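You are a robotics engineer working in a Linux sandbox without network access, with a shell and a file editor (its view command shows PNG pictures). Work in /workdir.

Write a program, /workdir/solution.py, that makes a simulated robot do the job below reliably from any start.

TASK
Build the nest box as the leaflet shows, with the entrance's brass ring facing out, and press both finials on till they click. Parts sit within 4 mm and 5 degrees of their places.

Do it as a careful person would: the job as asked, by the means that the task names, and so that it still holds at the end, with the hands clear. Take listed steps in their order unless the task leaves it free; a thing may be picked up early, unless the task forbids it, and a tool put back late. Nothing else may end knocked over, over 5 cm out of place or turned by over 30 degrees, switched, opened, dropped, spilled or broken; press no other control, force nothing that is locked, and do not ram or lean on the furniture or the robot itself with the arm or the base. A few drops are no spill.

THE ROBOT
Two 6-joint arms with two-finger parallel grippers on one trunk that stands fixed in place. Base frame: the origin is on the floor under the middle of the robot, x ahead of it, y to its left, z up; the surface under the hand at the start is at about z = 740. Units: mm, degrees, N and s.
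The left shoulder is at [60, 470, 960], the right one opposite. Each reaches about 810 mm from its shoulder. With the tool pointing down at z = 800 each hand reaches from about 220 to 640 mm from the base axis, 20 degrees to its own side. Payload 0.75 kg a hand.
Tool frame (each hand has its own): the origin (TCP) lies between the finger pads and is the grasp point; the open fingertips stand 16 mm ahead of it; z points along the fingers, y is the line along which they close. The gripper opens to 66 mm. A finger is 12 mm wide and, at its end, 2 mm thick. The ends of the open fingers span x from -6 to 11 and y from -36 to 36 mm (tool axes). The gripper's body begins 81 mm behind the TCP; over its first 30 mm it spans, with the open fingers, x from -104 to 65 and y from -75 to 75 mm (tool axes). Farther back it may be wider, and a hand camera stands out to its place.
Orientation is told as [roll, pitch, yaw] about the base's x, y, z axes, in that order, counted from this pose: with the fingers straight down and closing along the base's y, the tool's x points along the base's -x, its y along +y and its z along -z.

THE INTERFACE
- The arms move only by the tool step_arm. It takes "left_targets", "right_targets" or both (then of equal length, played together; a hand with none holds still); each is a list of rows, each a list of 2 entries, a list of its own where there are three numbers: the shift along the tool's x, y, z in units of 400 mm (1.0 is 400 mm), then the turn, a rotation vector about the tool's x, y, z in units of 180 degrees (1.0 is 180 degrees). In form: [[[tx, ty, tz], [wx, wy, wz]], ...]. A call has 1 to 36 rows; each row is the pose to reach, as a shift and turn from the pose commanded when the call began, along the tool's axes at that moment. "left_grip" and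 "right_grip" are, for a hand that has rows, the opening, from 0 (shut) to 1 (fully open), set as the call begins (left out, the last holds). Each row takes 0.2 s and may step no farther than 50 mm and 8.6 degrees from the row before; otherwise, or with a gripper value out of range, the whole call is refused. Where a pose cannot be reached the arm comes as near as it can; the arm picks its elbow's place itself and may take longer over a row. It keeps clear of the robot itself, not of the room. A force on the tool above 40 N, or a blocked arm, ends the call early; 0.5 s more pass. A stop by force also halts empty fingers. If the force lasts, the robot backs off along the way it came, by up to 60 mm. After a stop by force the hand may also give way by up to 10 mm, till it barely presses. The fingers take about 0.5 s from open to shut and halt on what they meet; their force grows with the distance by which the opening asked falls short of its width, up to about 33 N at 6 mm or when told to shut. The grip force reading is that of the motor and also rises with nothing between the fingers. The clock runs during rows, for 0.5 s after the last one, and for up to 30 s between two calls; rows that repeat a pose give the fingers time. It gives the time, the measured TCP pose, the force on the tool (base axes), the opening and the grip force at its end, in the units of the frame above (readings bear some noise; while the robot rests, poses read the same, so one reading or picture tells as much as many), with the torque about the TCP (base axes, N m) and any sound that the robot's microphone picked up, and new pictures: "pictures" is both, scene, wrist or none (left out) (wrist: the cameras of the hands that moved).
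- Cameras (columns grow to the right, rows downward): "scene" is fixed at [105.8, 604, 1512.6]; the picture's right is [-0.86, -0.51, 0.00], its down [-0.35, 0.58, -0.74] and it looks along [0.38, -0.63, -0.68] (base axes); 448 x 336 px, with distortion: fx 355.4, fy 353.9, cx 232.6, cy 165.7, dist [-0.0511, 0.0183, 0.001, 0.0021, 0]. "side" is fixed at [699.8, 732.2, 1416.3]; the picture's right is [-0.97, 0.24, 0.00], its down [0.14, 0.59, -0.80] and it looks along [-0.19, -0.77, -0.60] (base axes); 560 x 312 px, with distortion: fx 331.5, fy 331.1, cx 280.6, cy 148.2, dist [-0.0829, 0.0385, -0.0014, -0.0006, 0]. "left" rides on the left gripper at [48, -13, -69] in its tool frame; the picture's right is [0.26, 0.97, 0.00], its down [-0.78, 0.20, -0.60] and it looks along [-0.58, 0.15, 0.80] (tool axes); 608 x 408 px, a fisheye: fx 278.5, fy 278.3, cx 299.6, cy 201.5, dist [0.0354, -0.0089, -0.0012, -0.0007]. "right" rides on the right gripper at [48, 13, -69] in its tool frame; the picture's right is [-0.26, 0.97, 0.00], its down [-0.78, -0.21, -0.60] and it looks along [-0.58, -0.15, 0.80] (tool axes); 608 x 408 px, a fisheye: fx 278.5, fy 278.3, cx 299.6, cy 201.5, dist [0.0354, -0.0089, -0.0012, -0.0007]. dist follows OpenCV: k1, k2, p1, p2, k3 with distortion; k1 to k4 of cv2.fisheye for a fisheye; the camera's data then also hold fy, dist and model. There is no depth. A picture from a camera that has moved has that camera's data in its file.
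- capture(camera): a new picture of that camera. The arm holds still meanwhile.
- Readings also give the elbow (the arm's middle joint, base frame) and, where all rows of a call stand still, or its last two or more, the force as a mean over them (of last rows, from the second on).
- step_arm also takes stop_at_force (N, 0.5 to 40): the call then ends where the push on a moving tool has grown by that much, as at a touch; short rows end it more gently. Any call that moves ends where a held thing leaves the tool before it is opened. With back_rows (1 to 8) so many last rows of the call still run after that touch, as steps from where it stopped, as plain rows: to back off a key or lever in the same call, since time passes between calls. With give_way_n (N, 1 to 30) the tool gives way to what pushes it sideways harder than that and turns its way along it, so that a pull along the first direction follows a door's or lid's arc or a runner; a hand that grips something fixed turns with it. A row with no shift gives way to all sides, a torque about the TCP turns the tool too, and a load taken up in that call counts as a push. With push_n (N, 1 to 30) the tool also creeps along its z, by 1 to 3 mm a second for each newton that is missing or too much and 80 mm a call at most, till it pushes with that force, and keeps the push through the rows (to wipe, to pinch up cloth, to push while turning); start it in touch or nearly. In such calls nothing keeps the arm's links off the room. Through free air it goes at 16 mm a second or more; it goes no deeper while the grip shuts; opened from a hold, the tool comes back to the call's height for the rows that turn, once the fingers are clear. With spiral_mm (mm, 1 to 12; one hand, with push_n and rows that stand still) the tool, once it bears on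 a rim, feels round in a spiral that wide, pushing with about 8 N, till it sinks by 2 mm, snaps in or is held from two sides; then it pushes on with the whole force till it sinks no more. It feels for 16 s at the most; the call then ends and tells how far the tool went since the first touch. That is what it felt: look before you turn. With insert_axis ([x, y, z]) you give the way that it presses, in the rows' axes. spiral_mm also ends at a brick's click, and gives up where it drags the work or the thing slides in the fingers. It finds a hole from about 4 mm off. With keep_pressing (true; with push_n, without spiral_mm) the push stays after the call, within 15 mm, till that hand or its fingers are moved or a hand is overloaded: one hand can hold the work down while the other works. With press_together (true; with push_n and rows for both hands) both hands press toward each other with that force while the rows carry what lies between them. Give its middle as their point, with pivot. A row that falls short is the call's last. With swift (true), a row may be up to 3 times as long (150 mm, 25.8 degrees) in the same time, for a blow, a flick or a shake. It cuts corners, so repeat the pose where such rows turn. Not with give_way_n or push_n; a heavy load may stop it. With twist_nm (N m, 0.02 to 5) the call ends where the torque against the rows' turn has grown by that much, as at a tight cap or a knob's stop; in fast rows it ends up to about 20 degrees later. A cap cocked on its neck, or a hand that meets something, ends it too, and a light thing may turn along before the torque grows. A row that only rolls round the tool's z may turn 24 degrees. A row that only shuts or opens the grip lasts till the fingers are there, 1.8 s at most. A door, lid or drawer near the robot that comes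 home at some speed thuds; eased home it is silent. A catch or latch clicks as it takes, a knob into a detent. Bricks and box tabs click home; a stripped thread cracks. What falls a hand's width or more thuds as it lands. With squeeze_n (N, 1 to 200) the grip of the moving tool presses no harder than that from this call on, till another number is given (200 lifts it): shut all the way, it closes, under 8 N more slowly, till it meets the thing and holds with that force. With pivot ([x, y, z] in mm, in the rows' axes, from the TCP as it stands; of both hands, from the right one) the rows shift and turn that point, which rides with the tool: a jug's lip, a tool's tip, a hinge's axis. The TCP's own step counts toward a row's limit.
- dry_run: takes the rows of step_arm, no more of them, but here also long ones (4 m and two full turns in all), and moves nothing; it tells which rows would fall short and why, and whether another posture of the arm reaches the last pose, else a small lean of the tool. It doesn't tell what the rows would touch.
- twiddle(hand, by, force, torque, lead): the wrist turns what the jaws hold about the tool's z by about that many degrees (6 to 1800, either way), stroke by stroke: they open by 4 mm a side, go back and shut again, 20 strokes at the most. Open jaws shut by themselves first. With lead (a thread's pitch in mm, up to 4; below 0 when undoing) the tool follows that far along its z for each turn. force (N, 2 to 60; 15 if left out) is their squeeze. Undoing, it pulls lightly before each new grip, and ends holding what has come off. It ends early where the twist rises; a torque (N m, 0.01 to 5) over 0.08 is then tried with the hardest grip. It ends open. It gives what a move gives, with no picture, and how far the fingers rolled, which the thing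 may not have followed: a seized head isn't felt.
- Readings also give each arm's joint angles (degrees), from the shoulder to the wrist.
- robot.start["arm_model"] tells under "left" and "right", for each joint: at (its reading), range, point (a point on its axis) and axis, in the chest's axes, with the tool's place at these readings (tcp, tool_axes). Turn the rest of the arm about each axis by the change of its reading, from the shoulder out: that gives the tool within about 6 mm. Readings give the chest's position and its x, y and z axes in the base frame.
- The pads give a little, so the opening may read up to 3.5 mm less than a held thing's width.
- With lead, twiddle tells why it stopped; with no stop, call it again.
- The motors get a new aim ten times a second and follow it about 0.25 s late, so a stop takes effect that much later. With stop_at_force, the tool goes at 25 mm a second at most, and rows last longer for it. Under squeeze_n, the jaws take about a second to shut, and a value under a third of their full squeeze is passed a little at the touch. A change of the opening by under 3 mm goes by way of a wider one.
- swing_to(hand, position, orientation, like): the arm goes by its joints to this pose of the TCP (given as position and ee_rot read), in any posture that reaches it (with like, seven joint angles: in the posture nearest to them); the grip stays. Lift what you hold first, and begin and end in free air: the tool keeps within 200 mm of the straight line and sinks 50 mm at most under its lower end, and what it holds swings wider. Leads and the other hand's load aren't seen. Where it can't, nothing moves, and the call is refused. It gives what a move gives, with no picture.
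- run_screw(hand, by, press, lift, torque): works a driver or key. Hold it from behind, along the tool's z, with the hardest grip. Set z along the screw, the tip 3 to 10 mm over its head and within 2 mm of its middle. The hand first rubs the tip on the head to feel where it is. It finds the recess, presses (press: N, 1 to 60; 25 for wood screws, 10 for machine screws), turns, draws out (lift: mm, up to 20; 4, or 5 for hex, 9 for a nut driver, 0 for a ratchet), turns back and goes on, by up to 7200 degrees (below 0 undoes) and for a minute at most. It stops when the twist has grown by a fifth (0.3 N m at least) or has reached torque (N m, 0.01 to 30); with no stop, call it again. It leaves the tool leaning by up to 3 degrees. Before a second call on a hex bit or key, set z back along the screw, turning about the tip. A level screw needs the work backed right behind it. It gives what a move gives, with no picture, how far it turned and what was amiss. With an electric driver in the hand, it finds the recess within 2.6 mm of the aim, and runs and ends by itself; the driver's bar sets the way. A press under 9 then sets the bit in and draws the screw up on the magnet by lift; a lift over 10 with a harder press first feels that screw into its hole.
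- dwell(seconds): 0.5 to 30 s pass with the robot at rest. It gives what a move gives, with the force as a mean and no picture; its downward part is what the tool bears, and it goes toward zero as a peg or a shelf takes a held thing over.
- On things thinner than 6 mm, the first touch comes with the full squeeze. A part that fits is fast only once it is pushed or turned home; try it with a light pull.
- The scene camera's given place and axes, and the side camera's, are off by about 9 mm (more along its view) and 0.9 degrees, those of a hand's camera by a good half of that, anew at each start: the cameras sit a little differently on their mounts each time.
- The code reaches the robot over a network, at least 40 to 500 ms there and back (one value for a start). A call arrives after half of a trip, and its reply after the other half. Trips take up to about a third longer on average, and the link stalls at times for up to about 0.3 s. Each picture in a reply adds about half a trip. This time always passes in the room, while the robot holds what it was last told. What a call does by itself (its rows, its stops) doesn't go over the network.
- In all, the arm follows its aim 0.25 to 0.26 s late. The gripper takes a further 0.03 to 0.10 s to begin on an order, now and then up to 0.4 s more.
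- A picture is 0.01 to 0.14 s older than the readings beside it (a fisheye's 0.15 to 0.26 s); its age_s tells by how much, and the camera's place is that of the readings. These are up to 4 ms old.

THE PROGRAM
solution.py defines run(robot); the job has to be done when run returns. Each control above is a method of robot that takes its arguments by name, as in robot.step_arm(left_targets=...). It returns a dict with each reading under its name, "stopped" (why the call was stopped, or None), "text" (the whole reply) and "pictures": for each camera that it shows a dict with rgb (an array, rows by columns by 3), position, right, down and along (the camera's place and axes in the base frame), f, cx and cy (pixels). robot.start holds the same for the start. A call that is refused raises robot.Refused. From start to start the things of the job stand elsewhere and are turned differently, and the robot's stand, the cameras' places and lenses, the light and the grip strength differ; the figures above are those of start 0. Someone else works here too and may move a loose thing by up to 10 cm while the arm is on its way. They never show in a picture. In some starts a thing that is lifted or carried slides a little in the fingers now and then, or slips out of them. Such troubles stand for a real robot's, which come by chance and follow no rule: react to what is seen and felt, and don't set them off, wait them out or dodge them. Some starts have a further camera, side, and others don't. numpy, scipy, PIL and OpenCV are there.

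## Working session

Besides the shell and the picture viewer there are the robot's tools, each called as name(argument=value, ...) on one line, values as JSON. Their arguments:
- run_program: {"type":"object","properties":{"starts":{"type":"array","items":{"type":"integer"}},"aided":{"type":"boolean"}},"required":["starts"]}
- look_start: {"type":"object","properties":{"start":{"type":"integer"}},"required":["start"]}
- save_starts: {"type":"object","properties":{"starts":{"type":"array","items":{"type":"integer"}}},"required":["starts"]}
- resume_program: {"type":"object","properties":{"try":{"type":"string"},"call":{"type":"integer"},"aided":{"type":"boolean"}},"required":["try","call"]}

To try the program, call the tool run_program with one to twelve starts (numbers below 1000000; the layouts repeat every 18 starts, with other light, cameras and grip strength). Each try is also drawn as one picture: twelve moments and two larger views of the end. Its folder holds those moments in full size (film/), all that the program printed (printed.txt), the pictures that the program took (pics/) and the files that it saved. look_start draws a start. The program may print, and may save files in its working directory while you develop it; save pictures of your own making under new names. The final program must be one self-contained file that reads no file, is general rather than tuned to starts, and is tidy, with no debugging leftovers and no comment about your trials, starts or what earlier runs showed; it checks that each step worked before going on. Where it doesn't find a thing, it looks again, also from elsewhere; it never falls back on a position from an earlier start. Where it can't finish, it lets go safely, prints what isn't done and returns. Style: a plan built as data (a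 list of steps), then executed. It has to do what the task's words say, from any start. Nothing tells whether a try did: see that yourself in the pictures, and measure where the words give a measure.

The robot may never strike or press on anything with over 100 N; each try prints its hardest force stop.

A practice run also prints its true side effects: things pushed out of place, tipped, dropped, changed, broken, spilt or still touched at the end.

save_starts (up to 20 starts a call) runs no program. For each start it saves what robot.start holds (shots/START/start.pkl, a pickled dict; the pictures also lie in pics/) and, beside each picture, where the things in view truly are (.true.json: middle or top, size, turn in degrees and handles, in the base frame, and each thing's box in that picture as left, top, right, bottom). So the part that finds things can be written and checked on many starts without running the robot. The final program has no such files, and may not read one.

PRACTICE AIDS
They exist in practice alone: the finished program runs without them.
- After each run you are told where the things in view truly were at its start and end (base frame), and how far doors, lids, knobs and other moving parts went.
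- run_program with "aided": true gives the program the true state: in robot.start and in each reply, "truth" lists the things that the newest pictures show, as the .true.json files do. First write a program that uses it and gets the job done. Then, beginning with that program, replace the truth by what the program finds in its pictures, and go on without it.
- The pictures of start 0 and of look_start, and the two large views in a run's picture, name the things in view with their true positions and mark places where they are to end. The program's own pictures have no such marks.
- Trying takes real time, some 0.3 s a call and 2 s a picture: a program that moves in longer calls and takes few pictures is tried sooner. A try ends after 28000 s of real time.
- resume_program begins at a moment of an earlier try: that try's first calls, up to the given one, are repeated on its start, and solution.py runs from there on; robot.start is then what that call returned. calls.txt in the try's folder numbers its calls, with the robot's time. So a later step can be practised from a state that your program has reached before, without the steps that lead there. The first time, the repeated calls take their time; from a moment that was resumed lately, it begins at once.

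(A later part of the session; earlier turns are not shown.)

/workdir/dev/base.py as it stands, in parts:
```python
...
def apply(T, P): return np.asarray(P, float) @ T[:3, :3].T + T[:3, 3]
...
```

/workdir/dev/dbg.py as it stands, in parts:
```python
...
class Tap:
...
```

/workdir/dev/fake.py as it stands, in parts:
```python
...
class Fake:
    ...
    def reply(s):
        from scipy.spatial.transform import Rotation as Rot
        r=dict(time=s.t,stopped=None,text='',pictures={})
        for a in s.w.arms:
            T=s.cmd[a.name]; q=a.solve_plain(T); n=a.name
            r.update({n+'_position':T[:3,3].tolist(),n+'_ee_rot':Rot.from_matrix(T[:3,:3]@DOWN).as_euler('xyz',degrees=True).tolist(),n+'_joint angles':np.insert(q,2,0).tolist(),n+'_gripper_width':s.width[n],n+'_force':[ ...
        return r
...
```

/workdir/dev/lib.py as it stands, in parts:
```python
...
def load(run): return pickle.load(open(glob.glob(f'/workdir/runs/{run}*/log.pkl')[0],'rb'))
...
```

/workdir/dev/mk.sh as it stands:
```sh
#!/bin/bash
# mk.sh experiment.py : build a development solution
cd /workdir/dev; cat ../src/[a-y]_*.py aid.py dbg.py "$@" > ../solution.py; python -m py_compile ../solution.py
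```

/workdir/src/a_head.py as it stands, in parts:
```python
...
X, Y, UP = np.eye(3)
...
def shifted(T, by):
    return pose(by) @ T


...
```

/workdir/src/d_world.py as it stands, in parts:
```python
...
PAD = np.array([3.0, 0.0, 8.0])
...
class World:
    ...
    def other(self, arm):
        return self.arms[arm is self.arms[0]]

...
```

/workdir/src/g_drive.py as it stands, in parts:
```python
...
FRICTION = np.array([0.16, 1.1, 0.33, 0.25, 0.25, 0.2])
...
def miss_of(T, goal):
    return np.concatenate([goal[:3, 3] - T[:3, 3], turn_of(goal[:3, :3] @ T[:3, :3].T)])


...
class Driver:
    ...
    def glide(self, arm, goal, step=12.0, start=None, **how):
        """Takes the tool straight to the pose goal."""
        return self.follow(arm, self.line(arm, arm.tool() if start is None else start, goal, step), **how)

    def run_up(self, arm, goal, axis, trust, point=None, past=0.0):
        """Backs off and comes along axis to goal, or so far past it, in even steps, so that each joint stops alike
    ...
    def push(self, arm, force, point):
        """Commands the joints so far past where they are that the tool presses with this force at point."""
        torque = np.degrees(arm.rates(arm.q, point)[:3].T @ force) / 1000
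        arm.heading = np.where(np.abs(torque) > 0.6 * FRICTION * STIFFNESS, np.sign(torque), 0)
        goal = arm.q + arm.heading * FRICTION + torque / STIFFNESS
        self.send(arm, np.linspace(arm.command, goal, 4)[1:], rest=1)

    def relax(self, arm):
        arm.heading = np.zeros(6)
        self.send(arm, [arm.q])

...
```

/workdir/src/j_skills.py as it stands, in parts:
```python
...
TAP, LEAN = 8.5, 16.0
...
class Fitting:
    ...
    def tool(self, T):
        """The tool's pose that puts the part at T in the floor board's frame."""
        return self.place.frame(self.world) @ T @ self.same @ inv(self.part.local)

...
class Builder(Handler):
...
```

```bash
cd /workdir; for d in runs/026* runs/028*; do echo == $d; grep -B4 -A4 'snap' $d/notes.txt | cut -c1-170; done | head -150; ls runs/030_start137; cat runs/030_start137/printed.txt
```

```text
== runs/026_start104
478   held 0.91 [ 0.9 -0.2 -2.3  0.4  0.1  0.3] 20.3
481   held 0.92 [-0.3 -0.1 -2.8  0.4  0.8  0.3] 20.1
484   watched 0.84 0.93 [ 0.2 -1.8 14.8  0.4  0.4 -0.2] [0.  1.  0.1]
485   hover (0.38, -4.17)
486   ! None {'heard': 'snap'}
486   felt [-0.   0.2  0.6 -0.1 -0.2 -0. ]
486   tap [-0.   0.2  0.6 -0.1 -0.2 -0. ] IN
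487   in -1.0 [ 1.2 -0.3  0.5 -0.1 -0.5 -0.1] [ 5.6 -8.  12.6]
489   watched 0.93 0.98 [ 0.5 -0.2  0.6  0.6 -0.2 -0.1] 
--
500   held 0.55 [-1.4 -0.1 -0.4  0.1 -1.3  0. ] 20.9
504   held 0.8 [-1.2 -0.2 -0.6 -0.  -1.1  0.1] 20.9
507   watched 0.8 0.88 [-0.3 -0.7 16.1 -0.7  0.6 -0.1] [ 0.2 -0.9 -0.2]
508   hover (1.31, -5.35)
509   ! None {'heard': 'snap'}
509   felt [ 0.3  0.5  0.3  0.1 -0.3  0.1]
509   tap [ 0.3  0.5  0.3  0.1 -0.3  0.1] IN
510   in -1.0 [ 0.8  1.4  0.2  0.4 -0.4  0.1] [ 4.6  9.4 12.4]
512   watched 0.83 0.89 [ 0.2 -0.   0.9 -3.6  0.8  0.2] 
== runs/026_start107
469   hover (1.33, -4.48)
470   felt [ 0.1 -0.   3.5  0.2 -0.4 -0. ]
470   tap [ 0.1 -0.   3.5  0.2 -0.4 -0. ] IN
471   in -1.0 [ 0.1  0.5  1.5  0.2 -0.4  0.1] [1.4 2.1 6.9]
472   ! None {'heard': 'snap'}
472   push 6 [-0.1  0.3  0.2  0.2 -0.4 -0.1] [ 5.6  6.7 15. ] 20.4
474   watched 0.72 0.88 [-0.2 -1.6  0.7 -2.9 -0.4 -0.2] 
474   seated [-0.2 -1.6  0.7 -2.9 -0.4 -0.2] True True
477 DONE 0.89 150 0.2 -0.39 [ 0.4  0.3  0.4  1.4 -1.2 -0.3]
--
491   watched 0.69 0.92 [ 2.5 -0.6 16.7 -1.  -0.3 -0. ] [ 0.3 -0.9 -0.4]
492   hover (0.94, -4.44)
493   felt [-0.3  0.   2.4  0.  -0.2  0. ]
493   tap [-0.3  0.   2.4  0.  -0.2  0. ] IN
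494   ! None {'heard': 'snap'}
494   in -1.0 [ 0.2  1.1  0.9  0.4 -0.4 -0. ] [4.3 6.4 9. ]
496   watched 0.9 0.9 [-0.2 -0.9  1.2 -3.6  0.9  0.2] 
496   seated [-0.2 -0.9  1.2 -3.6  0.9  0.2] True True
499 DONE 0.8 117 0.17 -0.04 [-0.2 -0.2  0.  -0.7  0.3  0.4]
== runs/026_start120
== runs/026_start121
503   hover (1.43, -4.17)
504   felt [0.1 0.1 1.6 0.  0.1 0.1]
504   tap [0.1 0.1 1.6 0.  0.1 0.1] IN
505   in -1.0 [ 0.5 -0.4  1.7 -0.2 -0.   0.2] [ 2.8 -2.7  7.3]
506   ! None {'heard': 'snap'}
506   push 6 [-0.1  0.1  0.1 -0.   0.1 -0.1] [-4.2  5.8  9.3] 20.4
508   watched 0.72 0.81 [-0.6 -0.1  0.5  1.2  0.8 -0.4] 
508   seated [-0.6 -0.1  0.5  1.2  0.8 -0.4] True True
511 DONE 0.91 107 0.08 -0.75 [-0.1  0.   0.8 -0.2  0.1 -0.5]
--
527   watched 0.86 0.83 [-0.4 -1.1 16.2 -0.6  0.2 -0. ] [ 0.2 -0.9 -0.3]
528   hover (0.58, -3.66)
529   felt [ 0.2 -0.5  2.   0.  -0.2 -0.1]
529   tap [ 0.2 -0.5  2.   0.  -0.2 -0.1] IN
530   ! None {'heard': 'snap'}
530   in -1.0 [ 0.1 -0.1  0.7  0.2 -0.1 -0. ] [3.7 4.3 8.6]
532   watched 0.82 0.86 [ 0.4 -1.   0.7 -1.9 -0.8  0.3] 
532   seated [ 0.4 -1.   0.7 -1.9 -0.8  0.3] True True
535 DONE 0.86 98 0.07 0.38 [-0.   0.1 -0.4  0.5  0.   0.1]
== runs/026_start122
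507   watched 0.73 0.59 [-0.7 -0.2 14.6  0.6  0.8 -0.1] [ 0.   1.  -0.2]
508   hover (1.01, -3.41)
509   felt [-0.2 -0.6  2.7  0.1  0.   0.1]
509   tap [-0.2 -0.6  2.7  0.1  0.   0.1] IN
510   ! None {'heard': 'snap'}
510   in -1.0 [ 0.8 -1.1  2.  -0.1 -0.4  0.1] [ 2.6 -2.9  9.9]
512    poor ridge:48/255
512   watched 0.83 0.63 [-0.1 -0.3  1.5  1.9  2.2  0.3] 
512   seated [-0.1 -0.3  1.5  1.9  2.2  0.3] True True
--
531   watched 0.88 0.82 [ 2.3 -1.4 17.3 -3.8  0.3 -0.1] [ 0.2 -0.9 -0.3]
532   hover (1.44, -6.23)
533   felt [ 0.9  0.3  3.  -0.2 -0.1  0.1]
533   tap [ 0.9  0.3  3.  -0.2 -0.1  0.1] IN
534   ! None {'heard': 'snap'}
534   in -1.0 [ 1.   0.6  1.  -0.1 -0.2  0.2] [2.4 2.5 8.7]
536   watched 0.94 0.87 [ 0.7 -0.2  1.  -1.7  0.  -0.2] 
536   seated [ 0.7 -0.2  1.  -1.7  0.  -0.2] True True
539 DONE 0.84 135 0.58 -0.73 [ 0.4  0.8  0.7  1.2 -1.3 -0.1]
== runs/026_start123
492   hover (0.87, -3.97)
493   felt [-0.8  0.3  2.1  0.3 -0.2  0.2]
493   tap [-0.8  0.3  2.1  0.3 -0.2  0.2] IN
494   in -1.0 [-0.3  1.1  1.1  0.4 -0.4  0.2] [2.2 2.1 8.2]
495   ! None {'heard': 'snap'}
495   push 6 [ 0.1  0.2  0.2  0.3 -0.3 -0.1] [-3.  -6.   9.4] 20.2
497   watched 0.85 0.91 [-0.1 -1.2  0.6 -2.8  1.2  0. ] 
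497   seated [-0.1 -1.2  0.6 -2.8  1.2  0. ] True True
500 DONE 0.84 151 0.46 -1.63 [-0.2 -0.1  1.6  1.2 -1.  -0.1]
--
514   watched 0.92 0.88 [-1.2 -1.7 15.1 -4.   2.3  0. ] [-0.4 -0.9 -0.2]
515   hover (0.9, -4.03)
516   felt [-0.2 -0.6  1.  -0.2 -0.2  0.4]
516   tap [-0.2 -0.6  1.  -0.2 -0.2  0.4] IN
517   ! None {'heard': 'snap'}
517   in -1.0 [-0.2 -0.   0.4  0.  -0.2  0.4] [1.5 2.9 8.1]
519   watched 0.82 0.91 [-0.8 -1.9  0.4 -2.2  0.6  0.4] 
519   seated [-0.8 -1.9  0.4 -2.2  0.6  0.4] True True
522 DONE 0.91 136 0.06 -1.28 [ 0.   0.2  1.3  0.9 -0.6  0.2]
== runs/026_start124
457   hover (0.18, -4.82)
458   felt [ 0.4 -0.2  1.1  0.2 -0.2 -0. ]
458   tap [ 0.4 -0.2  1.1  0.2 -0.2 -0. ] IN
459   in -1.0 [ 0.5  0.3  1.1  0.2 -0.1  0.1] [-12.4 -16.1  -3.1]
460   ! None {'heard': 'snap'}
460   push 6 [ 1.   0.  -0.1 -0.2 -0.3  0.1] [-2.9 -3.4 10.5] 20.2
462   watched 0.87 0.93 [ 0.1 -1.5  0.3 -3.   0.4  0.3] 
462   seated [ 0.1 -1.5  0.3 -3.   0.4  0.3] True True
465 DONE 0.87 150 0.05 -0.22 [ 0.2  0.2  0.2  1.2 -0.9  0.1]
--
478   watched 0.85 0.87 [-0.9 -0.3 14.3 -0.8 -0.   0.1] [-0.1 -1.  -0.2]
479   hover (0.53, -3.61)
480   felt [-0.  -0.2  2.  -0.2 -0.  -0.1]
480   tap [-0.  -0.2  2.  -0.2 -0.  -0.1] IN
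481   ! None {'heard': 'snap'}
481   in -1.0 [-0.3  0.5  0.4  0.  -0.1  0. ] [1.9 4.1 8.7]
483   watched 0.82 0.87 [-0.2 -1.3  0.6 -1.4  0.4  0.5] 
483   seated [-0.2 -1.3  0.6 -1.4  0.4  0.5] True True
486 DONE 0.91 135 0.41 -0.76 [-0.1 -0.2  0.8  0.7 -0.6 -0.3]
== runs/026_start125
447   hover (0.58, -6.2)
448   felt [ 0.2 -0.2  2.3 -0.  -0.3 -0.2]
448   tap [ 0.2 -0.2  2.3 -0.  -0.3 -0.2] IN
449   in -1.0 [ 0.6  0.3  1.9  0.1 -0.4 -0.2] [2.3 3.2 7.2]
450   ! None {'heard': 'snap'}
450   push 6 [ 0.3 -0.1  0.8 -0.  -0.5  0.1] [-1.  -1.  12.1] 21.4
452   watched 0.91 0.91 [ 0.2 -0.9  1.1 -2.3 -0.4  0.1] 
452   seated [ 0.2 -0.9  1.1 -2.3 -0.4  0.1] True True
455 DONE 0.81 146 0.38 -0.47 [ 0.3  0.6  0.5  1.3 -1.  -0.3]
--
471   hover (0.6, -6.21)
472   felt [-0.3  0.2  2.1 -0.1 -0.5  0. ]
472   tap [-0.3  0.2  2.1 -0.1 -0.5  0. ] IN
473   in -1.0 [-0.9  0.9  1.3  0.1 -0.3  0. ] [1.2 2.2 7.9]
474   ! None {'heard': 'snap'}
474   push 6 [ 0.   0.3  0.1  0.  -0.4 -0. ] [ 2.3  2.  14.3] 21.0
476   watched 0.71 0.96 [-0.2 -0.4  0.7 -1.9  0.2 -0.1] 
476   seated [-0.2 -0.4  0.7 -1.9  0.2 -0.1] True True
479 DONE 0.85 115 0.22 0.15 [-0.3 -0.  -0.1 -0.5  0.5 -0.1]
== runs/026_start130
508   hover (0.52, -2.58)
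509   felt [-1.1 -0.7  2.8 -0.1  0.2  0.1]
509   tap [-1.1 -0.7  2.8 -0.1  0.2  0.1] IN
510   in -1.0 [-0.9 -0.4  2.  -0.1  0.1  0.2] [4.1 5.7 7.4]
511   ! None {'heard': 'snap'}
511   push 6 [-1.2 -1.6 -0.1 -0.4  0.2  0.2] [-5.3 -5.5  7.7] 20.9
513   watched 0.93 0.85 [-1.1 -2.4  0.4 -2.2  1.4  0.3] 
513   seated [-1.1 -2.4  0.4 -2.2  1.4  0.3] True True
calls.txt
film
film.png
pics
printed.txt
solution.py
The nest box is built, and both finials have clicked.
```

```bash
cd /workdir; cat dev/res.py; cat runs/029_start95/notes.txt | cut -c1-150 | tail -40; wc -l runs/030_start137/calls.txt; tail -95 runs/030_start137/calls.txt | cut -c1-140; cat src/c_kin.py | head -100
```

```text
def revive(robot,run,k):
    d=Builder(Tap(type('R',(),dict(start=pickle.load(open(f'/workdir/runs/{run}/start.pkl','rb')),Refused=robot.Refused))))
    d.robot=robot; w=d.world; st=pickle.load(open(f'/workdir/runs/{run}/{k}.pkl','rb'))
    for a,s in zip(w.arms,st['arms']): a.__dict__.update(s)
    for kind,local,h,home in st['bodies']: w.add(kind,local,np.ones(6)).home=home
    for b,(kind,local,h,home) in zip(w.bodies,st['bodies']): b.holder=None if h is None else w.bodies[h]
    w.cov,w.table=st['cov'],st['table']; d.reply=robot.start; w.read(robot.start); return d
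def plain_run(robot): experiment(revive(robot,*RESUME))
0 FIT finial 3.9 right [551.3  -9.  756.5] z [ 0.3  0.7 -0.7] [-1.8 -3.1 20.8]
0   sighted 0.87 151 [ 0.  -0.  -0.   0.   0.   0.7]
0   at grip 3.07 0.88
0   at grip 1.91 1.53
0   at grip 0.42 -0.25
0   width 20.4 33.6
0   held 0.72 [-0.1 -0.  -0.1  0.1 -1.2 -0.1] 20.4
0   held 0.73 [-0.2 -0.  -0.1  0.4 -1.8 -0.1] 20.4
0   watched 0.9 0.94 [-2.2  1.1 14.4 -1.8  0.6  0.2] [-0.1 -1.  -0.2]
0   hover (1.37, -4.01)
0   felt [ 0.3  2.7  2.9  3.1 -0.5  0.3]
0   tap [ 0.3  2.7  2.9  3.1 -0.5  0.3] IN
0   in -1.0 [ 0.1  2.3  1.   3.1 -0.5  0.4] [3.4 4.2 8.3]
1   ! None {'heard': 'snap'}
1 TEST push 6 [ 0.4  1.2  0.1  3.  -0.2  0.5] snap
4 TEST pull -2 [ 0.5  1.   0.3  3.  -0.2  0.7] None [('pine gable', [428.0, 44.0, 950.0]), ('pine gable', [317.0, 56.0, 950.0]), ('white ridge bar', [
6    poor roof:15/124 ridge:30/316 finial:38/69
6 TEST pull -4 [1.  2.6 3.1 3.7 0.1 0.6] None [('pine gable', [428.0, 45.0, 951.0]), ('pine gable', [317.0, 58.0, 953.0]), ('white ridge bar', [373.0,
8    poor roof:13/124 ridge:8/322 finial:22/71
8 TEST pull -6 [2.2 3.8 8.9 4.4 0.1 0.2] None [('pine gable', [429.0, 47.0, 956.0]), ('pine gable', [318.0, 60.0, 959.0]), ('teal roof board', [380.0,
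9 TEST push 6 [ 2.1  1.5 -0.1  2.9  0.6  0.8] None
10 TEST push 10 [ 1.1  0.5 -0.2  2.5  0.6  1.2] None
11 TEST push 15 [-0.1 -1.4 -3.4  1.5  0.7  1.7] None
11 KEPT last time 1167.4
583 runs/030_start137/calls.txt
489 1222.9 s step_arm
490 1223.4 s capture
491 1226.0 s step_arm
492 1228.3 s step_arm
493 1230.0 s step_arm
494 1231.6 s step_arm
495 1233.8 s step_arm
496 1240.3 s step_arm
497 1246.7 s step_arm
498 1247.2 s capture
499 1250.4 s step_arm
500 1255.7 s step_arm
501 1256.2 s capture
502 1258.7 s step_arm
503 1261.3 s step_arm
504 1261.7 s capture
505 1263.3 s capture
506 1265.7 s step_arm
507 1267.5 s step_arm
508 1268.6 s step_arm
509 1269.1 s capture
510 1271.0 s step_arm
511 1273.2 s step_arm
512 1273.6 s capture
513 1281.0 s step_arm
514 1281.4 s capture
515 1283.2 s step_arm
516 1285.5 s step_arm
517 1287.3 s step_arm
518 1289.4 s step_arm
519 1289.9 s capture
520 1296.1 s step_arm
521 1301.2 s step_arm
522 1301.7 s capture
523 1304.8 s step_arm
524 1309.3 s step_arm
525 1309.7 s capture
526 1312.9 s step_arm
527 1315.7 s step_arm
528 1316.9 s step_arm
529 1318.6 s step_arm
530 1319.8 s step_arm
531 1321.5 s step_arm
532 1322.7 s step_arm
533 1324.4 s step_arm
534 1325.8 s step_arm
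535 1327.5 s step_arm
536 1328.9 s step_arm
537 1330.7 s step_arm
538 1331.8 s step_arm
539 1332.3 s capture
540 1334.2 s step_arm
541 1336.3 s step_arm
542 1336.8 s capture
543 1344.0 s step_arm
544 1351.4 s step_arm
545 1358.2 s step_arm
546 1358.6 s capture
547 1360.4 s step_arm
548 1362.7 s step_arm
549 1364.5 s step_arm
550 1366.2 s step_arm
551 1367.3 s step_arm
552 1367.8 s capture
553 1374.7 s step_arm
554 1375.2 s capture
555 1377.2 s step_arm
556 1379.4 s step_arm
557 1379.8 s capture
558 1388.4 s step_arm
559 1388.8 s capture
560 1390.7 s step_arm
561 1393.0 s step_arm
562 1394.8 s step_arm
563 1396.9 s step_arm
564 1397.4 s capture
565 1405.1 s step_arm
566 1411.8 s step_arm
567 1412.2 s capture
568 1415.7 s step_arm
569 1422.0 s step_arm
570 1422.4 s capture
571 1423.9 s capture
572 1427.3 s step_arm
573 1429.7 s step_arm
574 1432.5 s step_arm
575 1433.6 s step_arm
576 1435.4 s step_arm
577 1436.5 s step_arm
578 1437.0 s capture
579 1438.9 s step_arm
580 1441.1 s step_arm
581 1441.5 s capture
582 1447.4 s step_arm
583 1453.2 s step_arm
# ---------------------------------------------------------------- the arms' geometry

UPPER, BEND, FORE, HAND = math.hypot(300, 60), math.degrees(math.atan2(60, 300)), 300.0, 199.8
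LOWEST = np.array([-170.0, -95.0, 36.0, -165.0, 16.0, -168.0])
HIGHEST = np.array([170.0, 67.0, 170.0, 165.0, 121.0, 168.0])
LEVER = np.array([9.0, 9.0, 7.0, 3.0, 3.5, 1.5])
ARM_DOUBT = np.array([3, 3, 2, 0.3, 0.3, 0.3] + [1.5, 1.2, 1.2, 2, 2, 2] + [0.25] * 3 + [4, 4, 4, 0.3, 0.3, 0.3]
                     + [0.45, 0.45, 0.45, 0.1, 0.1, 0.1])
BASE, ZERO, SAG, MOUNT, WOBBLE = slice(0, 6), slice(6, 12), slice(12, 15), slice(15, 21), slice(21, 27)


class Arm:
    """Joint angles are those of the motors; error holds what parts the true hand and its camera from them."""

    def __init__(self, name, start, first):
        self.name, self.side = name, -1.0 if name == 'left' else 1.0
        self.shoulder = np.array([60.0, -470.0 * self.side, 960.0])
        self.slot = slice(first, first + len(ARM_DOUBT))
        self.error = np.zeros(len(ARM_DOUBT))
        self.lens = inv(self.read_pose(start)) @ camera_pose(start['pictures'][name])
        self.read(start)
        self.held = self.grip = None
        self.command, self.heading = self.q.copy(), np.zeros(6)
        self.table_tone = np.log([115.0, 118.0, 108.0])

    def read_pose(self, reply):
        roll, pitch, yaw = reply[self.name + '_ee_rot']
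        return pose(reply[self.name + '_position'], rz(yaw) @ ry(pitch) @ rx(roll) @ DOWN)

    def read(self, reply):
        read = np.array(reply[self.name + '_joint angles'])[[0, 1, 3, 4, 5, 6]]
        q = self.solve_plain(self.read_pose(reply))
        self.q = q if (np.abs(q - read) < 1.5).all() else read
        self.width = reply[self.name + '_gripper_width']
        self.force = np.array(reply.get(self.name + '_mean force', reply[self.name + '_force']))

    def chain(self, q):
        """The joints' places and axes, and the tool's pose, for a flawless arm."""
        A = rz(self.side * q[0])
        elbow = self.shoulder + A @ ry(q[1] + BEND)[:, 2] * UPPER
        B = A @ ry(q[1] + q[2])
        wrist = elbow + B[:, 2] * FORE
        C = B @ rz(self.side * q[3]) @ ry(q[4])
        places = np.array([self.shoulder, self.shoulder, elbow, wrist, wrist, wrist])
        axes = np.array([self.side * UP, A[:, 1], A[:, 1], self.side * B[:, 2], C[:, 1], self.side * C[:, 2]])
        return places, axes, pose(wrist + C[:, 2] * HAND, C @ rz(self.side * q[5]))

    def solve_plain(self, T):
        """The joint angles of a flawless arm for one pose or many; not a number where out of reach."""
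        w = T[..., :3, 3] - HAND * T[..., :3, 2] - self.shoulder
        d = norm(w)
        d = np.where((d > 50) & (d < UPPER + FORE - 0.5), d, np.nan)
        heading, lean = np.arctan2(w[..., 1], w[..., 0]), np.arccos(w[..., 2] / d)
        upper = lean - np.arccos((UPPER ** 2 + d * d - FORE ** 2) / (2 * UPPER * d)) - math.radians(BEND)
        fore = lean + np.arccos((FORE ** 2 + d * d - UPPER ** 2) / (2 * FORE * d))
        c, s, cf, sf = (f(angle)[..., None] for angle in (heading, fore) for f in (np.cos, np.sin))
        out, y = c * T[..., 0, :3] + s * T[..., 1, :3], c * T[..., 1, :3] - s * T[..., 0, :3]
        x, z = cf * out - sf * T[..., 2, :3], sf * out + cf * T[..., 2, :3]
        q = [self.side * heading, upper, fore - upper, self.side * np.arctan2(y[..., 2], x[..., 2]),
             np.arccos(z[..., 2].clip(-1, 1)), self.side * np.arctan2(z[..., 1], -z[..., 0])]
        return np.degrees(np.stack(q, -1))

    @staticmethod
    def loads(q):
        """How much the arm's weight bends each of three joints."""
        q = np.radians(q)
        upper, fore = np.sin(q[..., 1] + math.radians(BEND)), np.sin(q[..., 1] + q[..., 2])
        hand = np.sin(q[..., 1] + q[..., 2] + q[..., 4])
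        L = np.zeros(q.shape + (3,))
        L[..., 1, 0], L[..., 2, 1], L[..., 4, 2] = 0.8 * upper + 0.5 * fore + 0.1 * hand, fore + 0.2 * hand, hand
        return L

    def offsets(self, q):
        return self.error[ZERO] + self.loads(q) @ self.error[SAG]

    def stand(self):
        return pose(self.shoulder) @ nudge(self.error[BASE]) @ pose(-self.shoulder)

    def tool(self, q=None):
        q = self.q if q is None else q
        return self.stand() @ self.chain(q + self.offsets(q))[2] @ nudge(self.error[WOBBLE])

    def mount(self):
        return self.lens @ nudge(self.error[MOUNT])

    def camera(self, q=None):
        return self.tool(q) @ self.mount()

    def solve_all(self, T):
        """The motor angles that truly bring the tool to each pose."""
        q = self.solve_plain(inv(self.stand()) @ T @ inv(nudge(self.error[WOBBLE])))
        return q - self.offsets(q)

    def solve(self, T, spare=0.0):
        q = self.solve_all(T)
        return q if ((q >= LOWEST + spare) & (q <= HIGHEST - spare)).all() else None

    @staticmethod
    def outreach(q):
        """How far the wrist is from the shoulder's upright axis; close to it the arm may flip over."""
```

```bash
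cd /workdir; grep -n "finial" src/i_grips.py | head -20; ls runs/030_start137/pics | awk -F_ '$1>=0' | tail -40 | tr '\n' ' '; grep -n "class World" -A32 src/d_world.py; nproc
```

```text
40:    'finial': around((0, 0, 13), (0, 15, 30, 45, 60), 22) + around((0, 0, 22), (35, 70), 23, price=4, loose=True),
54:    'finial': [pose(R=rz(a)) for a in range(0, 360, 15)], 'perch': [pose(R=rx(a)) for a in range(0, 360, 15)],
113:def finial_place(x):
114:    return Place('finial', pose((x * PITCH, 0, 251)), -UP, 10, [(0, 0, 0)], 'gable', (6, 10, 15, 21, 28))
282:    yaws = {'finial': [0], 'perch': [-40, -10, 20]}.get(part.kind, range(0, 180, 30))
559_right.json 559_right.png 563_right.json 563_right.png 566_left.json 566_left.png 568_left.json 568_left.png 573_left.json 573_left.png 576_left.json 576_left.png 579_right.json 579_right.png 594_right.json 594_right.png 597_left.json 597_left.png 601_left.json 601_left.png 607_right.json 607_right.png 609_right.json 609_right.png 612_left.json 612_left.png 615_right.json 615_right.png 620_right.json 620_right.png 623_right.json 623_right.png 626_left.json 626_left.png 627_right.json 627_right.png 634_left.json 634_left.png 637_right.json 637_right.png 231:class World:
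232-    """A Kalman filter over the arms' errors and the bodies' poses, fed by edges in the hands' pictures."""
233-
234-    def __init__(self, start):
235-        self.arms = [Arm(name, start, i * len(ARM_DOUBT)) for i, name in enumerate(('left', 'right'))]
236-        self.forget()
237-
238-    def forget(self):
239-        self.cov = np.diag(np.tile(ARM_DOUBT, 2) ** 2)
240-        self.bodies, self.table = [], None
241-        for arm in self.arms:
242-            arm.error = np.zeros(len(ARM_DOUBT))
243-
244-    def other(self, arm):
245-        return self.arms[arm is self.arms[0]]
246-
247-    def of_kind(self, *kinds):
248-        return [body for body in self.bodies if body.kind in kinds]
249-
250-    def add(self, kind, local, doubt, holder=None):
251-        body = Body(kind, len(self.cov))
252-        self.cov = np.pad(self.cov, (0, 6))
253-        self.bodies.append(body)
254-        self.put(body, local, doubt, holder)
255-        return body
256-
257-    def put(self, body, local, doubt, holder=None, about=None):
258-        body.local, body.holder = local, holder
259-        self.cov[body.slot], self.cov[:, body.slot] = 0, 0
260-        self.loosen(body, doubt, about)
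261-
262-    def lay(self, body, T):
263-        """Notes that the body rests on the table about at T."""
2
```

```bash
cd /workdir; cat src/i_grips.py
```

```text
# ---------------------------------------------------------------- grips and places


class Grip:
    """The tool's pose in a part's frame. A loose grip will only do to bring the part nearer."""

    def __init__(self, T, width, price, loose, spare):
        self.T, self.width, self.price, self.loose = T, width, price, loose
        self.open, self.loosed = min(OPEN, width + spare), width + 8


def pinches(point, closing, ahead, tilts, width, price=0.0, loose=False, spare=16):
    grips = []
    for tilt, y in itertools.product(tilts, (closing, -closing)):
        z = turn(closing * tilt) @ ahead
        T = pose(point, np.array([np.cross(y, z), y, z]).T) @ pose(-PAD)
        grips.append(Grip(T, width, price + (tilt / 40) ** 2, loose, spare))
    return grips


def around(point, tilts, width, **how):
    return [g for yaw in range(0, 360, 15) for g in pinches(point, rz(yaw) @ Y, -UP, tilts, width, **how)]


TILTS = (0, 12, -12, 24, -24, 36, -36, 48, -48, 60, -60, 72, -72)
WALL_GRIPS = [g for x, z in itertools.product((0, 12, -12, 24, -24), (110, 119, 129))
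              for g in pinches((x, 0, z), Y, -UP, (*TILTS, 30, -30), 8, (x / 16) ** 2 + ((z - 110) / 11) ** 2)]
WALL_GRIPS += [g for x in (36, -36) for g in pinches((x, 0, 119), Y, -UP, TILTS, 8, 2, loose=True)]
POST_GRIPS = [g for closing, z in itertools.product((X, Y), (106, 72, 128))
              for g in pinches((0, 0, z), closing, -UP, TILTS, 28, abs(z - 106) / 12, loose=z > 110)]
POST_GRIPS += [g for closing, z in itertools.product((X, Y), (40, 65))
               for g in pinches((0, 0, z), closing, -UP, (75, -75, 90, -90, 110, -110), 28, 2, loose=True)]
GRIPS = {
    'post': POST_GRIPS, 'wall': WALL_GRIPS, 'entrance': WALL_GRIPS,
    'gable': pinches((0, 0, 42), Y, -UP, TILTS, 24) + around((0, 0, 84), (20, 40, 60), 7.7, price=3, loose=True),
    'roof': [g for end, inset in itertools.product((1, -1), (5, 14, 24))
             for g in pinches((0, 0, 55 + end * (55 - inset)), Y, -end * UP, TILTS, 10, 2 - inset / 12)],
    'ridge': [g for x, z in itertools.product((0, 20, -20, 40, -40, 65, -65), (10.5, 13))
              for g in pinches((x, 0, z), Y, -UP, TILTS, 46, (x / 22) ** 2 + (z - 10.5) / 2, loose=abs(x) > 30)],
    'finial': around((0, 0, 13), (0, 15, 30, 45, 60), 22) + around((0, 0, 22), (35, 70), 23, price=4, loose=True),
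    'perch': pinches((-19, 0, 4), Y, -UP, (-14, -24, -36), 13.2)
    + pinches((-19, 0, 4), Y, -UP, (0, 18, 36, -50), 13.2, loose=True)
    + pinches((-15, 0, 4), Y, -UP, TILTS, 13.2, 5, loose=True, spare=8)
    + pinches((-9, 0, 4), X, -UP, TILTS, 50, 6, loose=True, spare=12),
    'floor': [g for quarter, y in itertools.product(range(0, 360, 90), (PITCH, -PITCH))
              for g in pinches(rz(quarter) @ [72, y, 18], rz(quarter) @ X, -UP, (0, 12, -12, 24, -24), 16, spare=8)],
}
GRIPS = {kind: [g for g in grips if gap_between(SHAPES['palm'], g.T, SHAPES[kind], np.eye(4), 12) > 10]
         for kind, grips in GRIPS.items()}
HALF_TURN = [np.eye(4), pose(R=rz(180))]
SAME = {
    'floor': [np.eye(4)], 'post': [np.eye(4)], 'entrance': [np.eye(4)], 'wall': HALF_TURN, 'gable': HALF_TURN,
    'ridge': HALF_TURN, 'roof': HALF_TURN + [pose((0, 0, 110), rx(180)) @ T for T in HALF_TURN],
    'finial': [pose(R=rz(a)) for a in range(0, 360, 15)], 'perch': [pose(R=rx(a)) for a in range(0, 360, 15)],
}


class Place:
    """Where a part sits in the floor board's frame. It goes in along axis by depth; its points meet parts of the
    kind onto. It is pressed home with the forces, and may be let go while it is short of its seat by slack."""

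    def __init__(self, kind, T, axis, depth, points, onto, forces=(4, 7), slack=3.2):
        self.kind, self.T, self.axis, self.depth, self.onto = kind, T, unit(axis), depth, onto
        self.forces, self.slack, self.level = forces, slack, axis[2] == 0
        self.mouth = apply(T, points) - self.axis * depth

    def at(self, out):
        return shifted(self.T, -self.axis * out)

    def frame(self, world):
        """The floor board's pose, bent to suit where the mating parts truly stand."""
        floor = world.of_kind('floor')[0]
        mates = [body for body in world.of_kind(self.onto) if body.home is not None]
        if not mates:
            return floor.pose()
        mates = [min(mates, key=lambda body: norm(apply(body.home, body.shape.middle) - p)) for p in self.mouth]
        found = np.array([apply(mate.local @ inv(mate.home), p) for mate, p in zip(mates, self.mouth)])
        R = turn(np.degrees(np.cross(unit(self.mouth[-1] - self.mouth[0]), unit(found[-1] - found[0]))))
        return floor.pose() @ pose(found.mean(0), R) @ pose(-self.mouth.mean(0))


class Berth(Place):
    """The slot in a rack that a part came from."""

    def __init__(self, kind, rack, T):
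        points = [(0, 0, -16)] if kind == 'post' else [(46, 0, 0), (-46, 0, 0)]
        super().__init__(kind, T, -UP, 16 if kind == 'post' else 20, points, None)
        self.rack = rack

    def frame(self, world):
        return self.rack.pose()


def post_place(x, y):
    return Place('post', pose((x * PITCH, y * PITCH, 18), rz(math.degrees(math.atan2(y, x)) + 135)), -UP, 16,
                 [(0, 0, -16)], None)


def wall_place(kind, yaw):
    return Place(kind, pose(R=rz(yaw)) @ pose((0, -PITCH, 18)), -UP, 140, [(46, 0, 0), (-46, 0, 0)], 'post')


def gable_place(x):
    return Place('gable', pose((x * PITCH, 0, 158), rz(90)), -UP, 12, [(PITCH, 0, 0), (-PITCH, 0, 0)], 'post')


def roof_place(y):
    out, up = unit([0, y, 1]), unit([0, -y, 1])
    T = pose([0, y * 53.9, 190.1] + 5 * out - 55 * up, np.array([np.cross(out, up), out, up]).T)
    return Place('roof', T, -out, 15, [(PITCH, -5, 55), (-PITCH, -5, 55)], 'gable')


def finial_place(x):
    return Place('finial', pose((x * PITCH, 0, 251)), -UP, 10, [(0, 0, 0)], 'gable', (6, 10, 15, 21, 28))


PERCH_PLACE = Place('perch', pose((-60, 0, 78)), X, 16, [(16, 0, 0)], 'entrance', (2.5, 3.5))
RIDGE_PLACE = Place('ridge', pose((0, 0, 229)), -UP, 32, [(PITCH, 0, 0), (-PITCH, 0, 0)], 'gable', slack=7)
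HOUSE = Shape().box((-95, -80, 0), (80, 80, 160), edges=False).prism(
    [(-100, 150), (100, 150), (0, 270)], -88, 88, axes=(1, 2, 0), edges=False).finish(15)
REACH_BACK, LIFT, HOVER = 50.0, 40.0, 4.5


def backed(T, part=1.0):
    """Where the hand waits before it takes the grip T, and where it goes after letting go."""
    T = np.array(T)
    way = unit(0.6 * (UP - T[..., 2:3, 1] * T[..., :3, 1]) - T[..., :3, 2])
    T[..., :3, 3] += part * REACH_BACK * way
    return T


class Station:
    """Where a hand takes or leaves a part. Each of the ways is a row of the part's poses that ends at rest. With a
    site, the hand also keeps clear of the house that is to stand there."""

    def __init__(self, world, part, ways, tight=False, site=None):
        self.world, self.part, self.ways, self.tight, self.site = world, part, np.array(ways), tight, site
        self.grips, self.known, self.rooms = GRIPS[part.kind], {}, {}
        tools = self.ways[:, ::-1, None] @ np.array([grip.T for grip in self.grips])
        self.tools = np.concatenate([tools, backed(tools[:, :1], 0.4), backed(tools[:, :1])], 1)
        self.price = {arm: arm.strain(self.tools).max(1) for arm in world.arms}

    def room(self, arm):
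        if arm not in self.rooms:
            planned = [] if self.site is None else [(HOUSE, self.site, 0.0)]
            self.rooms[arm] = Room(self.world, arm, [self.part], (), planned)
        return self.rooms[arm]

    def fits(self, arm, T, width):
        room, hand = self.room(arm), arm.hand(T, width)
        if self.tight and self.part.kind == 'roof':
            # The lower finger stays against the board as the hand opens, and may just brush the other board.
            hand = arm.hand(T, 5.0)
        return room.gap(hand[:2], 2.0, 0.8) >= 0.8 and room.gap(hand[2:] + arm.links(arm.solve(T)), 9.0, 8.0) >= 8

    def free(self, arm, way, number):
        """Whether the arm and its hand are clear of everything with this grip."""
        if (arm, way, number) not in self.known:
            grip = self.grips[number]
            width = grip.loosed if self.tight else grip.open
            self.known[arm, way, number] = all(self.fits(arm, T, width) for T in self.tools[way, :, number])
        return self.known[arm, way, number]


def resting(world, part, T, site=None):
    return Station(world, part, [[shifted(T, UP * LIFT) @ same, T @ same] for same in SAME[part.kind]], site=site)


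def seat(world, part, place, frame):
    outs = (place.depth + HOVER + RUN, place.depth / 2, 0)
    return Station(world, part, [[frame @ place.at(out) @ same for out in outs] for same in SAME[part.kind]], True)


Move = collections.namedtuple('Move', 'price part arm grip way')


def firm(arm, grip):
    return not grip.loose


def anyhow(arm, grip):
    return True


def prices(source, target, allowed):
    return np.array([source.price[arm][0] + target.price[arm]
                     + [grip.price if allowed(arm, grip) else np.inf for grip in source.grips]
                     for arm in source.world.arms])


def moves(source, target, allowed=firm, limit=1000):
    """Yields the moves from source to target in one grip, the best first; at most limit of them are tested."""
    total = prices(source, target, allowed)
    order = np.argsort(total, None)[:np.isfinite(total).sum()]
    for side, way, number in np.transpose(np.unravel_index(order, total.shape)).tolist():
        arm = source.world.arms[side]
        limit -= source.known.get((arm, 0, number), True)
        if limit < 0:
            return
        if source.free(arm, 0, number) and target.free(arm, way, number):
            yield Move(total[side, way, number], source.part, arm, source.grips[number], way)


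def cheapest(*arguments):
    return next(moves(*arguments), None)


def arms_apart(T, *both):
    """Whether the arms of two moves keep clear of each other while both grip the part at T."""
    ours, theirs = (move.arm.bulk(move.arm.solve(T @ move.grip.T), move.grip.open) for move in both)
    return all(gap_between(*a, *b, 21) > 20 for a, b in itertools.product(ours, theirs))


def passing(source, target, allowed):
    """The price, the two moves and the pose in the air by which a part goes from one hand to the other."""
    world, part, options = source.world, source.part, []
    leans = [90 * X, -90 * X] if part.kind == 'roof' else [0 * X]
    if tilt_of(part.pose()) > 45:
        leans += [angle * unit(np.cross(part.pose()[2, :3], UP)) for angle in (40, 80)]
    for x, z, lean, yaw in itertools.product((300, 370), (900, 980, 1060), leans, range(0, 360, 30)):
        T = pose((x, 0, z), rz(yaw) @ turn(lean)) @ pose(-part.shape.middle)
        if source.room(world.arms[0]).gap([(part.shape, T)]) > 25:
            air = Station(world, part, [[T]])
            least = prices(source, air, anyhow).min((1, 2))[::-1] + prices(air, target, allowed).min((1, 2))
            options.append((least.min(), world.arms[1 - least.argmin()], air, T))
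    best = (math.inf, None, None, None)
    for least, giver, air, T in sorted(options, key=lambda option: option[0]):
        if least + 2 >= best[0]:
            break
        takes = moves(air, target, lambda arm, grip: arm is not giver and allowed(arm, grip), 150)
        for second in itertools.islice(takes, 6):
            gives = moves(source, air, lambda arm, grip: arm is giver
                          and norm(apply(grip.T, PAD) - apply(second.grip.T, PAD)) > 34, 60)
            first = next((move for move in gives if arms_apart(T, move, second)), None)
            if first and first.price + second.price < best[0]:
                best = (first.price + second.price, first, second, T)
    return best


# ---------------------------------------------------------------- room on the table

SITE, SITE_YAW = np.array([365.0, 45.0]), -5.0


def on_table(world, outline, margin):
    return depth_in(world.table, outline).min() >= margin


def site_for(world):
    """Where both arms can work on the floor board, with its mortises over the table and nothing fixed in its way."""
    floor, best = world.of_kind('floor')[0], (math.inf, None)
    outlines = [footprint(body.shape, body.pose()) for body in world.of_kind('leaflet', *RACKS)]
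    yaw = max(SITE_YAW, yaw_of(floor.pose()) - 25)
    for x, y in itertools.product(range(330, 500, 5), range(-60, 121, 5)):
        T = pose((x, y, TABLE), rz(yaw))
        if on_table(world, apply(T, np.pad(CORNERS, ((0, 0), (0, 1)))), 8):
            there, swept = footprint(floor.shape, T), footprint(floor.shape, floor.pose(), T)
            price = (((x, y - 0.4 * max(0.0, x - SITE[0])) - SITE) ** 2 / [600, 400]).sum()
            price += sum(max(0.0, 25 - apart(outline, there)) ** 2 / 30 + 100 * (apart(outline, swept) < 0)
                         for outline in outlines)
            best = min(best, (price, T), key=lambda option: option[0])
    if best[1] is None:
        raise Trouble('no room on the table to build')
    return best[1]


def in_way(world, part, site, swept):
    """Whether a loose part lies where the floor board has to pass, or too near the site to be taken later."""
    outline = footprint(part.shape, part.pose())
    if apart(outline, swept) < 12:
        return True
    if apart(outline, footprint(HOUSE, site)) > 90:
        return False
    later = resting(world, part, part.pose(), site)
    move = cheapest(later, later, anyhow)
    return move is None or move.price > 6


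def free_spots(world, part, area):
    """Poses on the table where the part would lie clear of the area and of all else, the handiest first."""
    others = [footprint(body.shape, body.pose()) for body in world.bodies if body is not part] + [area]
    yaws = {'finial': [0], 'perch': [-40, -10, 20]}.get(part.kind, range(0, 180, 30))
    spots = []
    for x, y, yaw in itertools.product(range(250, 641, 30), range(-570, 631, 30), yaws):
        T = pose((x, y, TABLE - part.shape.low[2]), rz(yaw))
        outline = footprint(part.shape, T)
        if math.hypot(x - 60, abs(y) - 470) < 640 and on_table(world, outline, 10):
            if all(apart(outline, other) > 22 for other in others):
                room = min(apart(outline, other) for other in others)
                spots.append((norm(T[:2, 3] - part.middle()[:2]) / 200 + 80 / room, T))
    return sorted(spots, key=lambda spot: spot[0])


def staging(world, part, place, frame, area):
    """The price, a move that sets the part down where it can well be taken for its place, and that spot."""
    source, target = resting(world, part, part.pose()), seat(world, part, place, frame)
    spots, rated, detour = free_spots(world, part, area), [], 12
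    for price, T in spots[:80] + spots[80::1 + len(spots) // 160]:
        spot = resting(world, part, T, frame)
        least = price + prices(source, spot, anyhow).min() + min(detour, prices(spot, target, firm).min())
        rated.append((least, price, spot, T))
    best = (math.inf, None, None)
    for least, price, spot, T in sorted(rated, key=lambda option: option[0]):
        if least + 1 >= best[0]:
            break
        first = cheapest(source, spot, anyhow, 200)
        if first:
            second = cheapest(spot, target, firm, 200)
            price += first.price + min(detour, second.price if second else detour)
            best = min(best, (price, first, T @ SAME[part.kind][first.way]), key=lambda option: option[0])
    return best
```

```bash
cd /workdir/dev; cat > p0.py <<'EOF'
def bare(robot):
    start=dict(robot.start); start['pictures']=pickle.load(open('/workdir/runs/026_start95/start.pkl','rb'))['pictures']
    d=Builder(Tap(type('R',(),dict(start=start,Refused=robot.Refused)))); d.robot=robot
    arm=min(d.world.arms,key=lambda a:a.width)
    rates=arm.rates(arm.q,arm.tool()[:3,3])*np.repeat([1,3],3)[:,None]
    arm.heading=np.sign(np.linalg.lstsq(rates,np.append(-16*UP,np.zeros(3)),rcond=.01)[0]); arm.command=arm.q+arm.heading*FRICTION
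    return d,arm
def plain_run(robot):
    d,arm=bare(robot); T0=arm.tool()
    def say(w): print(f'{w:12s}',miss_of(T0,arm.tool()),'cmd',miss_of(T0,arm.tool(arm.command))[:3],'F',arm.force,arm.width,d.reply.get('heard'),d.reply['stopped'])
    print(arm.name,arm.q,T0[:3,3],T0[:3,2],T0[:3,1])
    experiment(d,arm,T0,say)
EOF
cat > p1.py <<'EOF'
def experiment(d,arm,T0,say):
    start=shifted(T0,-4.5*UP); mouth=apply(start,PAD)-13*UP
    d.run_up(arm,start,-UP,0,mouth,TAP); say('enter')
    home=shifted(start,-10*UP); out=arm.tool()[2,3]-home[2,3]
    d.glide(arm,shifted(home,-UP),5,shifted(home,UP*out),trust=0); say('glide')
    for f in (6,10,15,21,28):
        d.push(arm,-f*UP,mouth); say(f'push {f}'); 
        if d.reply.get('heard'): print(d.reply['text'][-300:])
        d.relax(arm); say('relax')
        if d.reply.get('heard'): print(d.reply['text'][-300:])
    r=d.robot.capture(camera=d.world.other(arm).name); print([(t['name'],t['centre']) for t in r.get('truth',[])])
EOF
./mk.sh p0.py p1.py
```

```text
(no output)
```

resume_program(try="030_start137", call=526, aided=true)

```text
start 137: the program ran to its end; ended at 1333 s after 13 calls; force stops 1, the hardest at 44 N; side effects: nb ridge is still touched; nb finial1 is still touched; picture: runs/031_start137/film.png
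truly, at the start (base frame, mm): mortised floor board middle [458.0, 52.0, 749.0], turned 100.0 degrees; grooved post middle [377.0, 215.0, 828.0], turned -90.0 degrees; grooved post middle [443.0, 215.0, 828.0], turned 90.0 degrees; grooved post middle [508.0, 215.0, 828.0], turned 0.0 degrees; grooved post middle [572.0, 215.0, 828.0], turned -90.0 degrees; entrance wall middle [460.0, 305.0, 817.0], turned 0.0 degrees; plain wall middle [460.0, 355.0, 817.0], turned 0.0 degrees; plain wall middle [460.0, 405.0, 817.0], turned 0.0 degrees; plain wall middle [460.0, 455.0, 817.0], turned 0.0 degrees; walnut perch middle [355.0, -79.0, 746.0], turned -66.0 degrees; pine gable middle [443.0, -138.0, 791.0], turned -92.0 degrees; pine gable middle [589.0, -121.0, 791.0], turned -86.0 degrees; teal roof board middle [490.0, -285.0, 803.0], turned -3.0 degrees; teal roof board middle [490.0, -335.0, 803.0], turned -3.0 degrees; white ridge bar middle [325.0, -284.0, 751.0], turned 113.0 degrees; red finial middle [278.0, -36.0, 756.0], turned 121.0 degrees
truly, at the end (base frame, mm): mortised floor board middle [370.0, 47.0, 749.0], turned 86.0 degrees; grooved post middle [421.0, -13.0, 826.0], turned 86.0 degrees; grooved post middle [429.0, 99.0, 826.0], turned 176.0 degrees; grooved post middle [309.0, -5.0, 826.0], turned -4.0 degrees; grooved post middle [317.0, 107.0, 826.0], turned -94.0 degrees; entrance wall middle [313.0, 51.0, 828.0], turned -94.0 degrees; plain wall middle [373.0, 103.0, 828.0], turned 176.0 degrees; plain wall middle [425.0, 43.0, 828.0], turned 86.0 degrees; plain wall middle [365.0, -9.0, 828.0], turned 176.0 degrees; walnut perch middle [300.0, 52.0, 817.0], turned -92.0 degrees; pine gable middle [422.0, 43.0, 950.0], turned -94.0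 degrees; pine gable middle [310.0, 51.0, 950.0], turned 86.0 degrees; teal roof board middle [363.0, -11.0, 934.0], turned 86.0 degrees; teal roof board middle [371.0, 105.0, 934.0], turned 86.0 degrees; white ridge bar middle [366.0, 48.0, 980.0], turned -4.0 degrees; red finial middle [422.0, 32.0, 1011.0], turned 176.0 degrees
left [ 43.1  21.8  73.5  19.5  59.  138.8] [ 425.1   50.1 1018.9] [ 0.1 -0.5 -0.9] [-1.  -0.2 -0. ]
enter        [-1.3 -5.  -6.5 -0.8 -0.7 -0.3] cmd [ -1.6  -1.2 -25.2] F [ 8.2 -6.7 13.1] 21.0 None None
glide        [-1.3 -5.6 -7.5 -1.  -0.8 -0.2] cmd [ -1.3  -1.6 -27.7] F [ 6.7 -5.7 13.5] 20.6 None None
push 6       [-2.6 -6.1 -8.1 -0.7 -0.9 -0.4] cmd [ -3.7  -1.8 -38. ] F [-4.2  5.3 10. ] 20.1 None None
relax        [-2.4 -6.4 -7.9 -0.7 -1.1 -0.2] cmd [-2.6 -6.1 -8.1] F [-0.4  1.8 -3.6] 20.1 None None
push 10      [ -4.5  -6.  -11.9  -0.   -1.   -0.6] cmd [ -6.3  -0.6 -49.6] F [ 3.5 -3.8 17. ] 20.2 None None
relax        [ -4.   -6.1 -12.8   0.1  -1.1  -0.5] cmd [ -4.5  -6.  -11.9] F [ 5.6 -2.9  1.8] 20.2 None None
push 15      [ -4.7  -5.2 -13.3   0.4  -0.9  -0.5] cmd [-10.3   2.8 -68.1] F [-4.8  3.6 21.5] 20.1 None None
relax        [ -4.5  -6.1 -12.7   0.2  -1.1  -0.5] cmd [ -4.7  -5.2 -13.3] F [10.  -7.9  4.4] 20.1 None None
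push 21      [ -5.   -5.1 -13.4   0.3  -0.5   0.1] cmd [-13.8   6.5 -84.2] F [-5.   7.3 29. ] 19.7 None None
relax        [ -4.9  -5.4 -12.6   0.3  -0.6   0. ] cmd [ -5.   -5.1 -13.4] F [-5.1  6.4 -5. ] 20.2 None None
push 28      [ -5.1  -5.2 -12.8   0.4  -0.4   0.6] cmd [ -5.1  -5.2 -12.8] F [0.2 1.3 0.9] 20.2 None stopped in row 4 (left hand): the force on the tool passed its limit at 44 N (the readings are from after the stop); the commanded pose is now the measured one
relax        [ -4.9  -5.2 -12.7   0.4  -0.4   0.6] cmd [ -5.1  -5.2 -12.8] F [ 2.  -1.1  1.7] 20.2 None None
[('mortised floor board', [370.0, 47.0, 749.0]), ('grooved post', [421.0, -13.0, 826.0]), ('grooved post', [429.0, 99.0, 826.0]), ('grooved post', [309.0, -5.0, 826.0]), ('grooved post', [317.0, 107.0, 826.0]), ('entrance wall', [313.0, 51.0, 828.0]), ('plain wall', [373.0, 103.0, 828.0]), ('plain wall', [425.0, 43.0, 828.0]), ('plain wall', [365.0, -9.0, 828.0]), ('walnut perch', [300.0, 52.0, 817.0]), ('pine gable', [422.0, 43.0, 950.0]), ('pine gable', [310.0, 51.0, 950.0]), ('teal roof board', [362.0, -11.0, 934.0]), ('teal roof board', [371.0, 105.0, 934.0]), ('white ridge bar', [366.0, 48.0, 980.0]), ('red finial', [422.0, 32.0, 1011.0])]
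real 90 cpu 2
```

```bash
cd /workdir; cp solution.py /tmp/exp1.py; ls runs/031_start137 runs/031_start137/pics runs/031_start137/film; cat runs/031_start137/calls.txt | tail -16; python - <<'EOF'
import cv2,glob,numpy as np
fs=['runs/030_start137/pics/%s.png'%n for n in ('576_left','579_right','594_right','597_left')]+sorted(glob.glob('runs/031_start137/pics/*right.png'))[-1:]+sorted(glob.glob('runs/031_start137/pics/*left.png'))[-1:]
ims=[cv2.imread(f) for f in fs]; ims+= [ims[0]*0]*(6-len(ims)); print(fs)
cv2.imwrite('/tmp/m.png',np.vstack([np.hstack(ims[:3]),np.hstack(ims[3:6])]))
EOF
```

```text
runs/031_start137:
calls.txt
film
film.png
last.pkl
log.pkl
notes.txt
pics
printed.txt
solution.py
start.pkl

runs/031_start137/film:
00_0s.png
01_44s.png
02_111s.png
03_172s.png
04_245s.png
05_339s.png
06_425s.png
07_595s.png
08_814s.png
09_1011s.png
10_1181s.png
11_1333s.png

runs/031_start137/pics:
595_right.json
595_right.png
524 1309.3 s step_arm
525 1309.7 s capture
526 1312.9 s step_arm
527 1315.7 s step_arm
528 1317.0 s step_arm
529 1318.8 s step_arm
530 1320.0 s step_arm
531 1321.7 s step_arm
532 1322.9 s step_arm
533 1324.6 s step_arm
534 1326.0 s step_arm
535 1327.7 s step_arm
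536 1329.1 s step_arm
537 1330.9 s step_arm
538 1332.0 s step_arm
539 1332.5 s capture
['runs/030_start137/pics/576_left.png', 'runs/030_start137/pics/579_right.png', 'runs/030_start137/pics/594_right.png', 'runs/030_start137/pics/597_left.png', 'runs/031_start137/pics/595_right.png']
```

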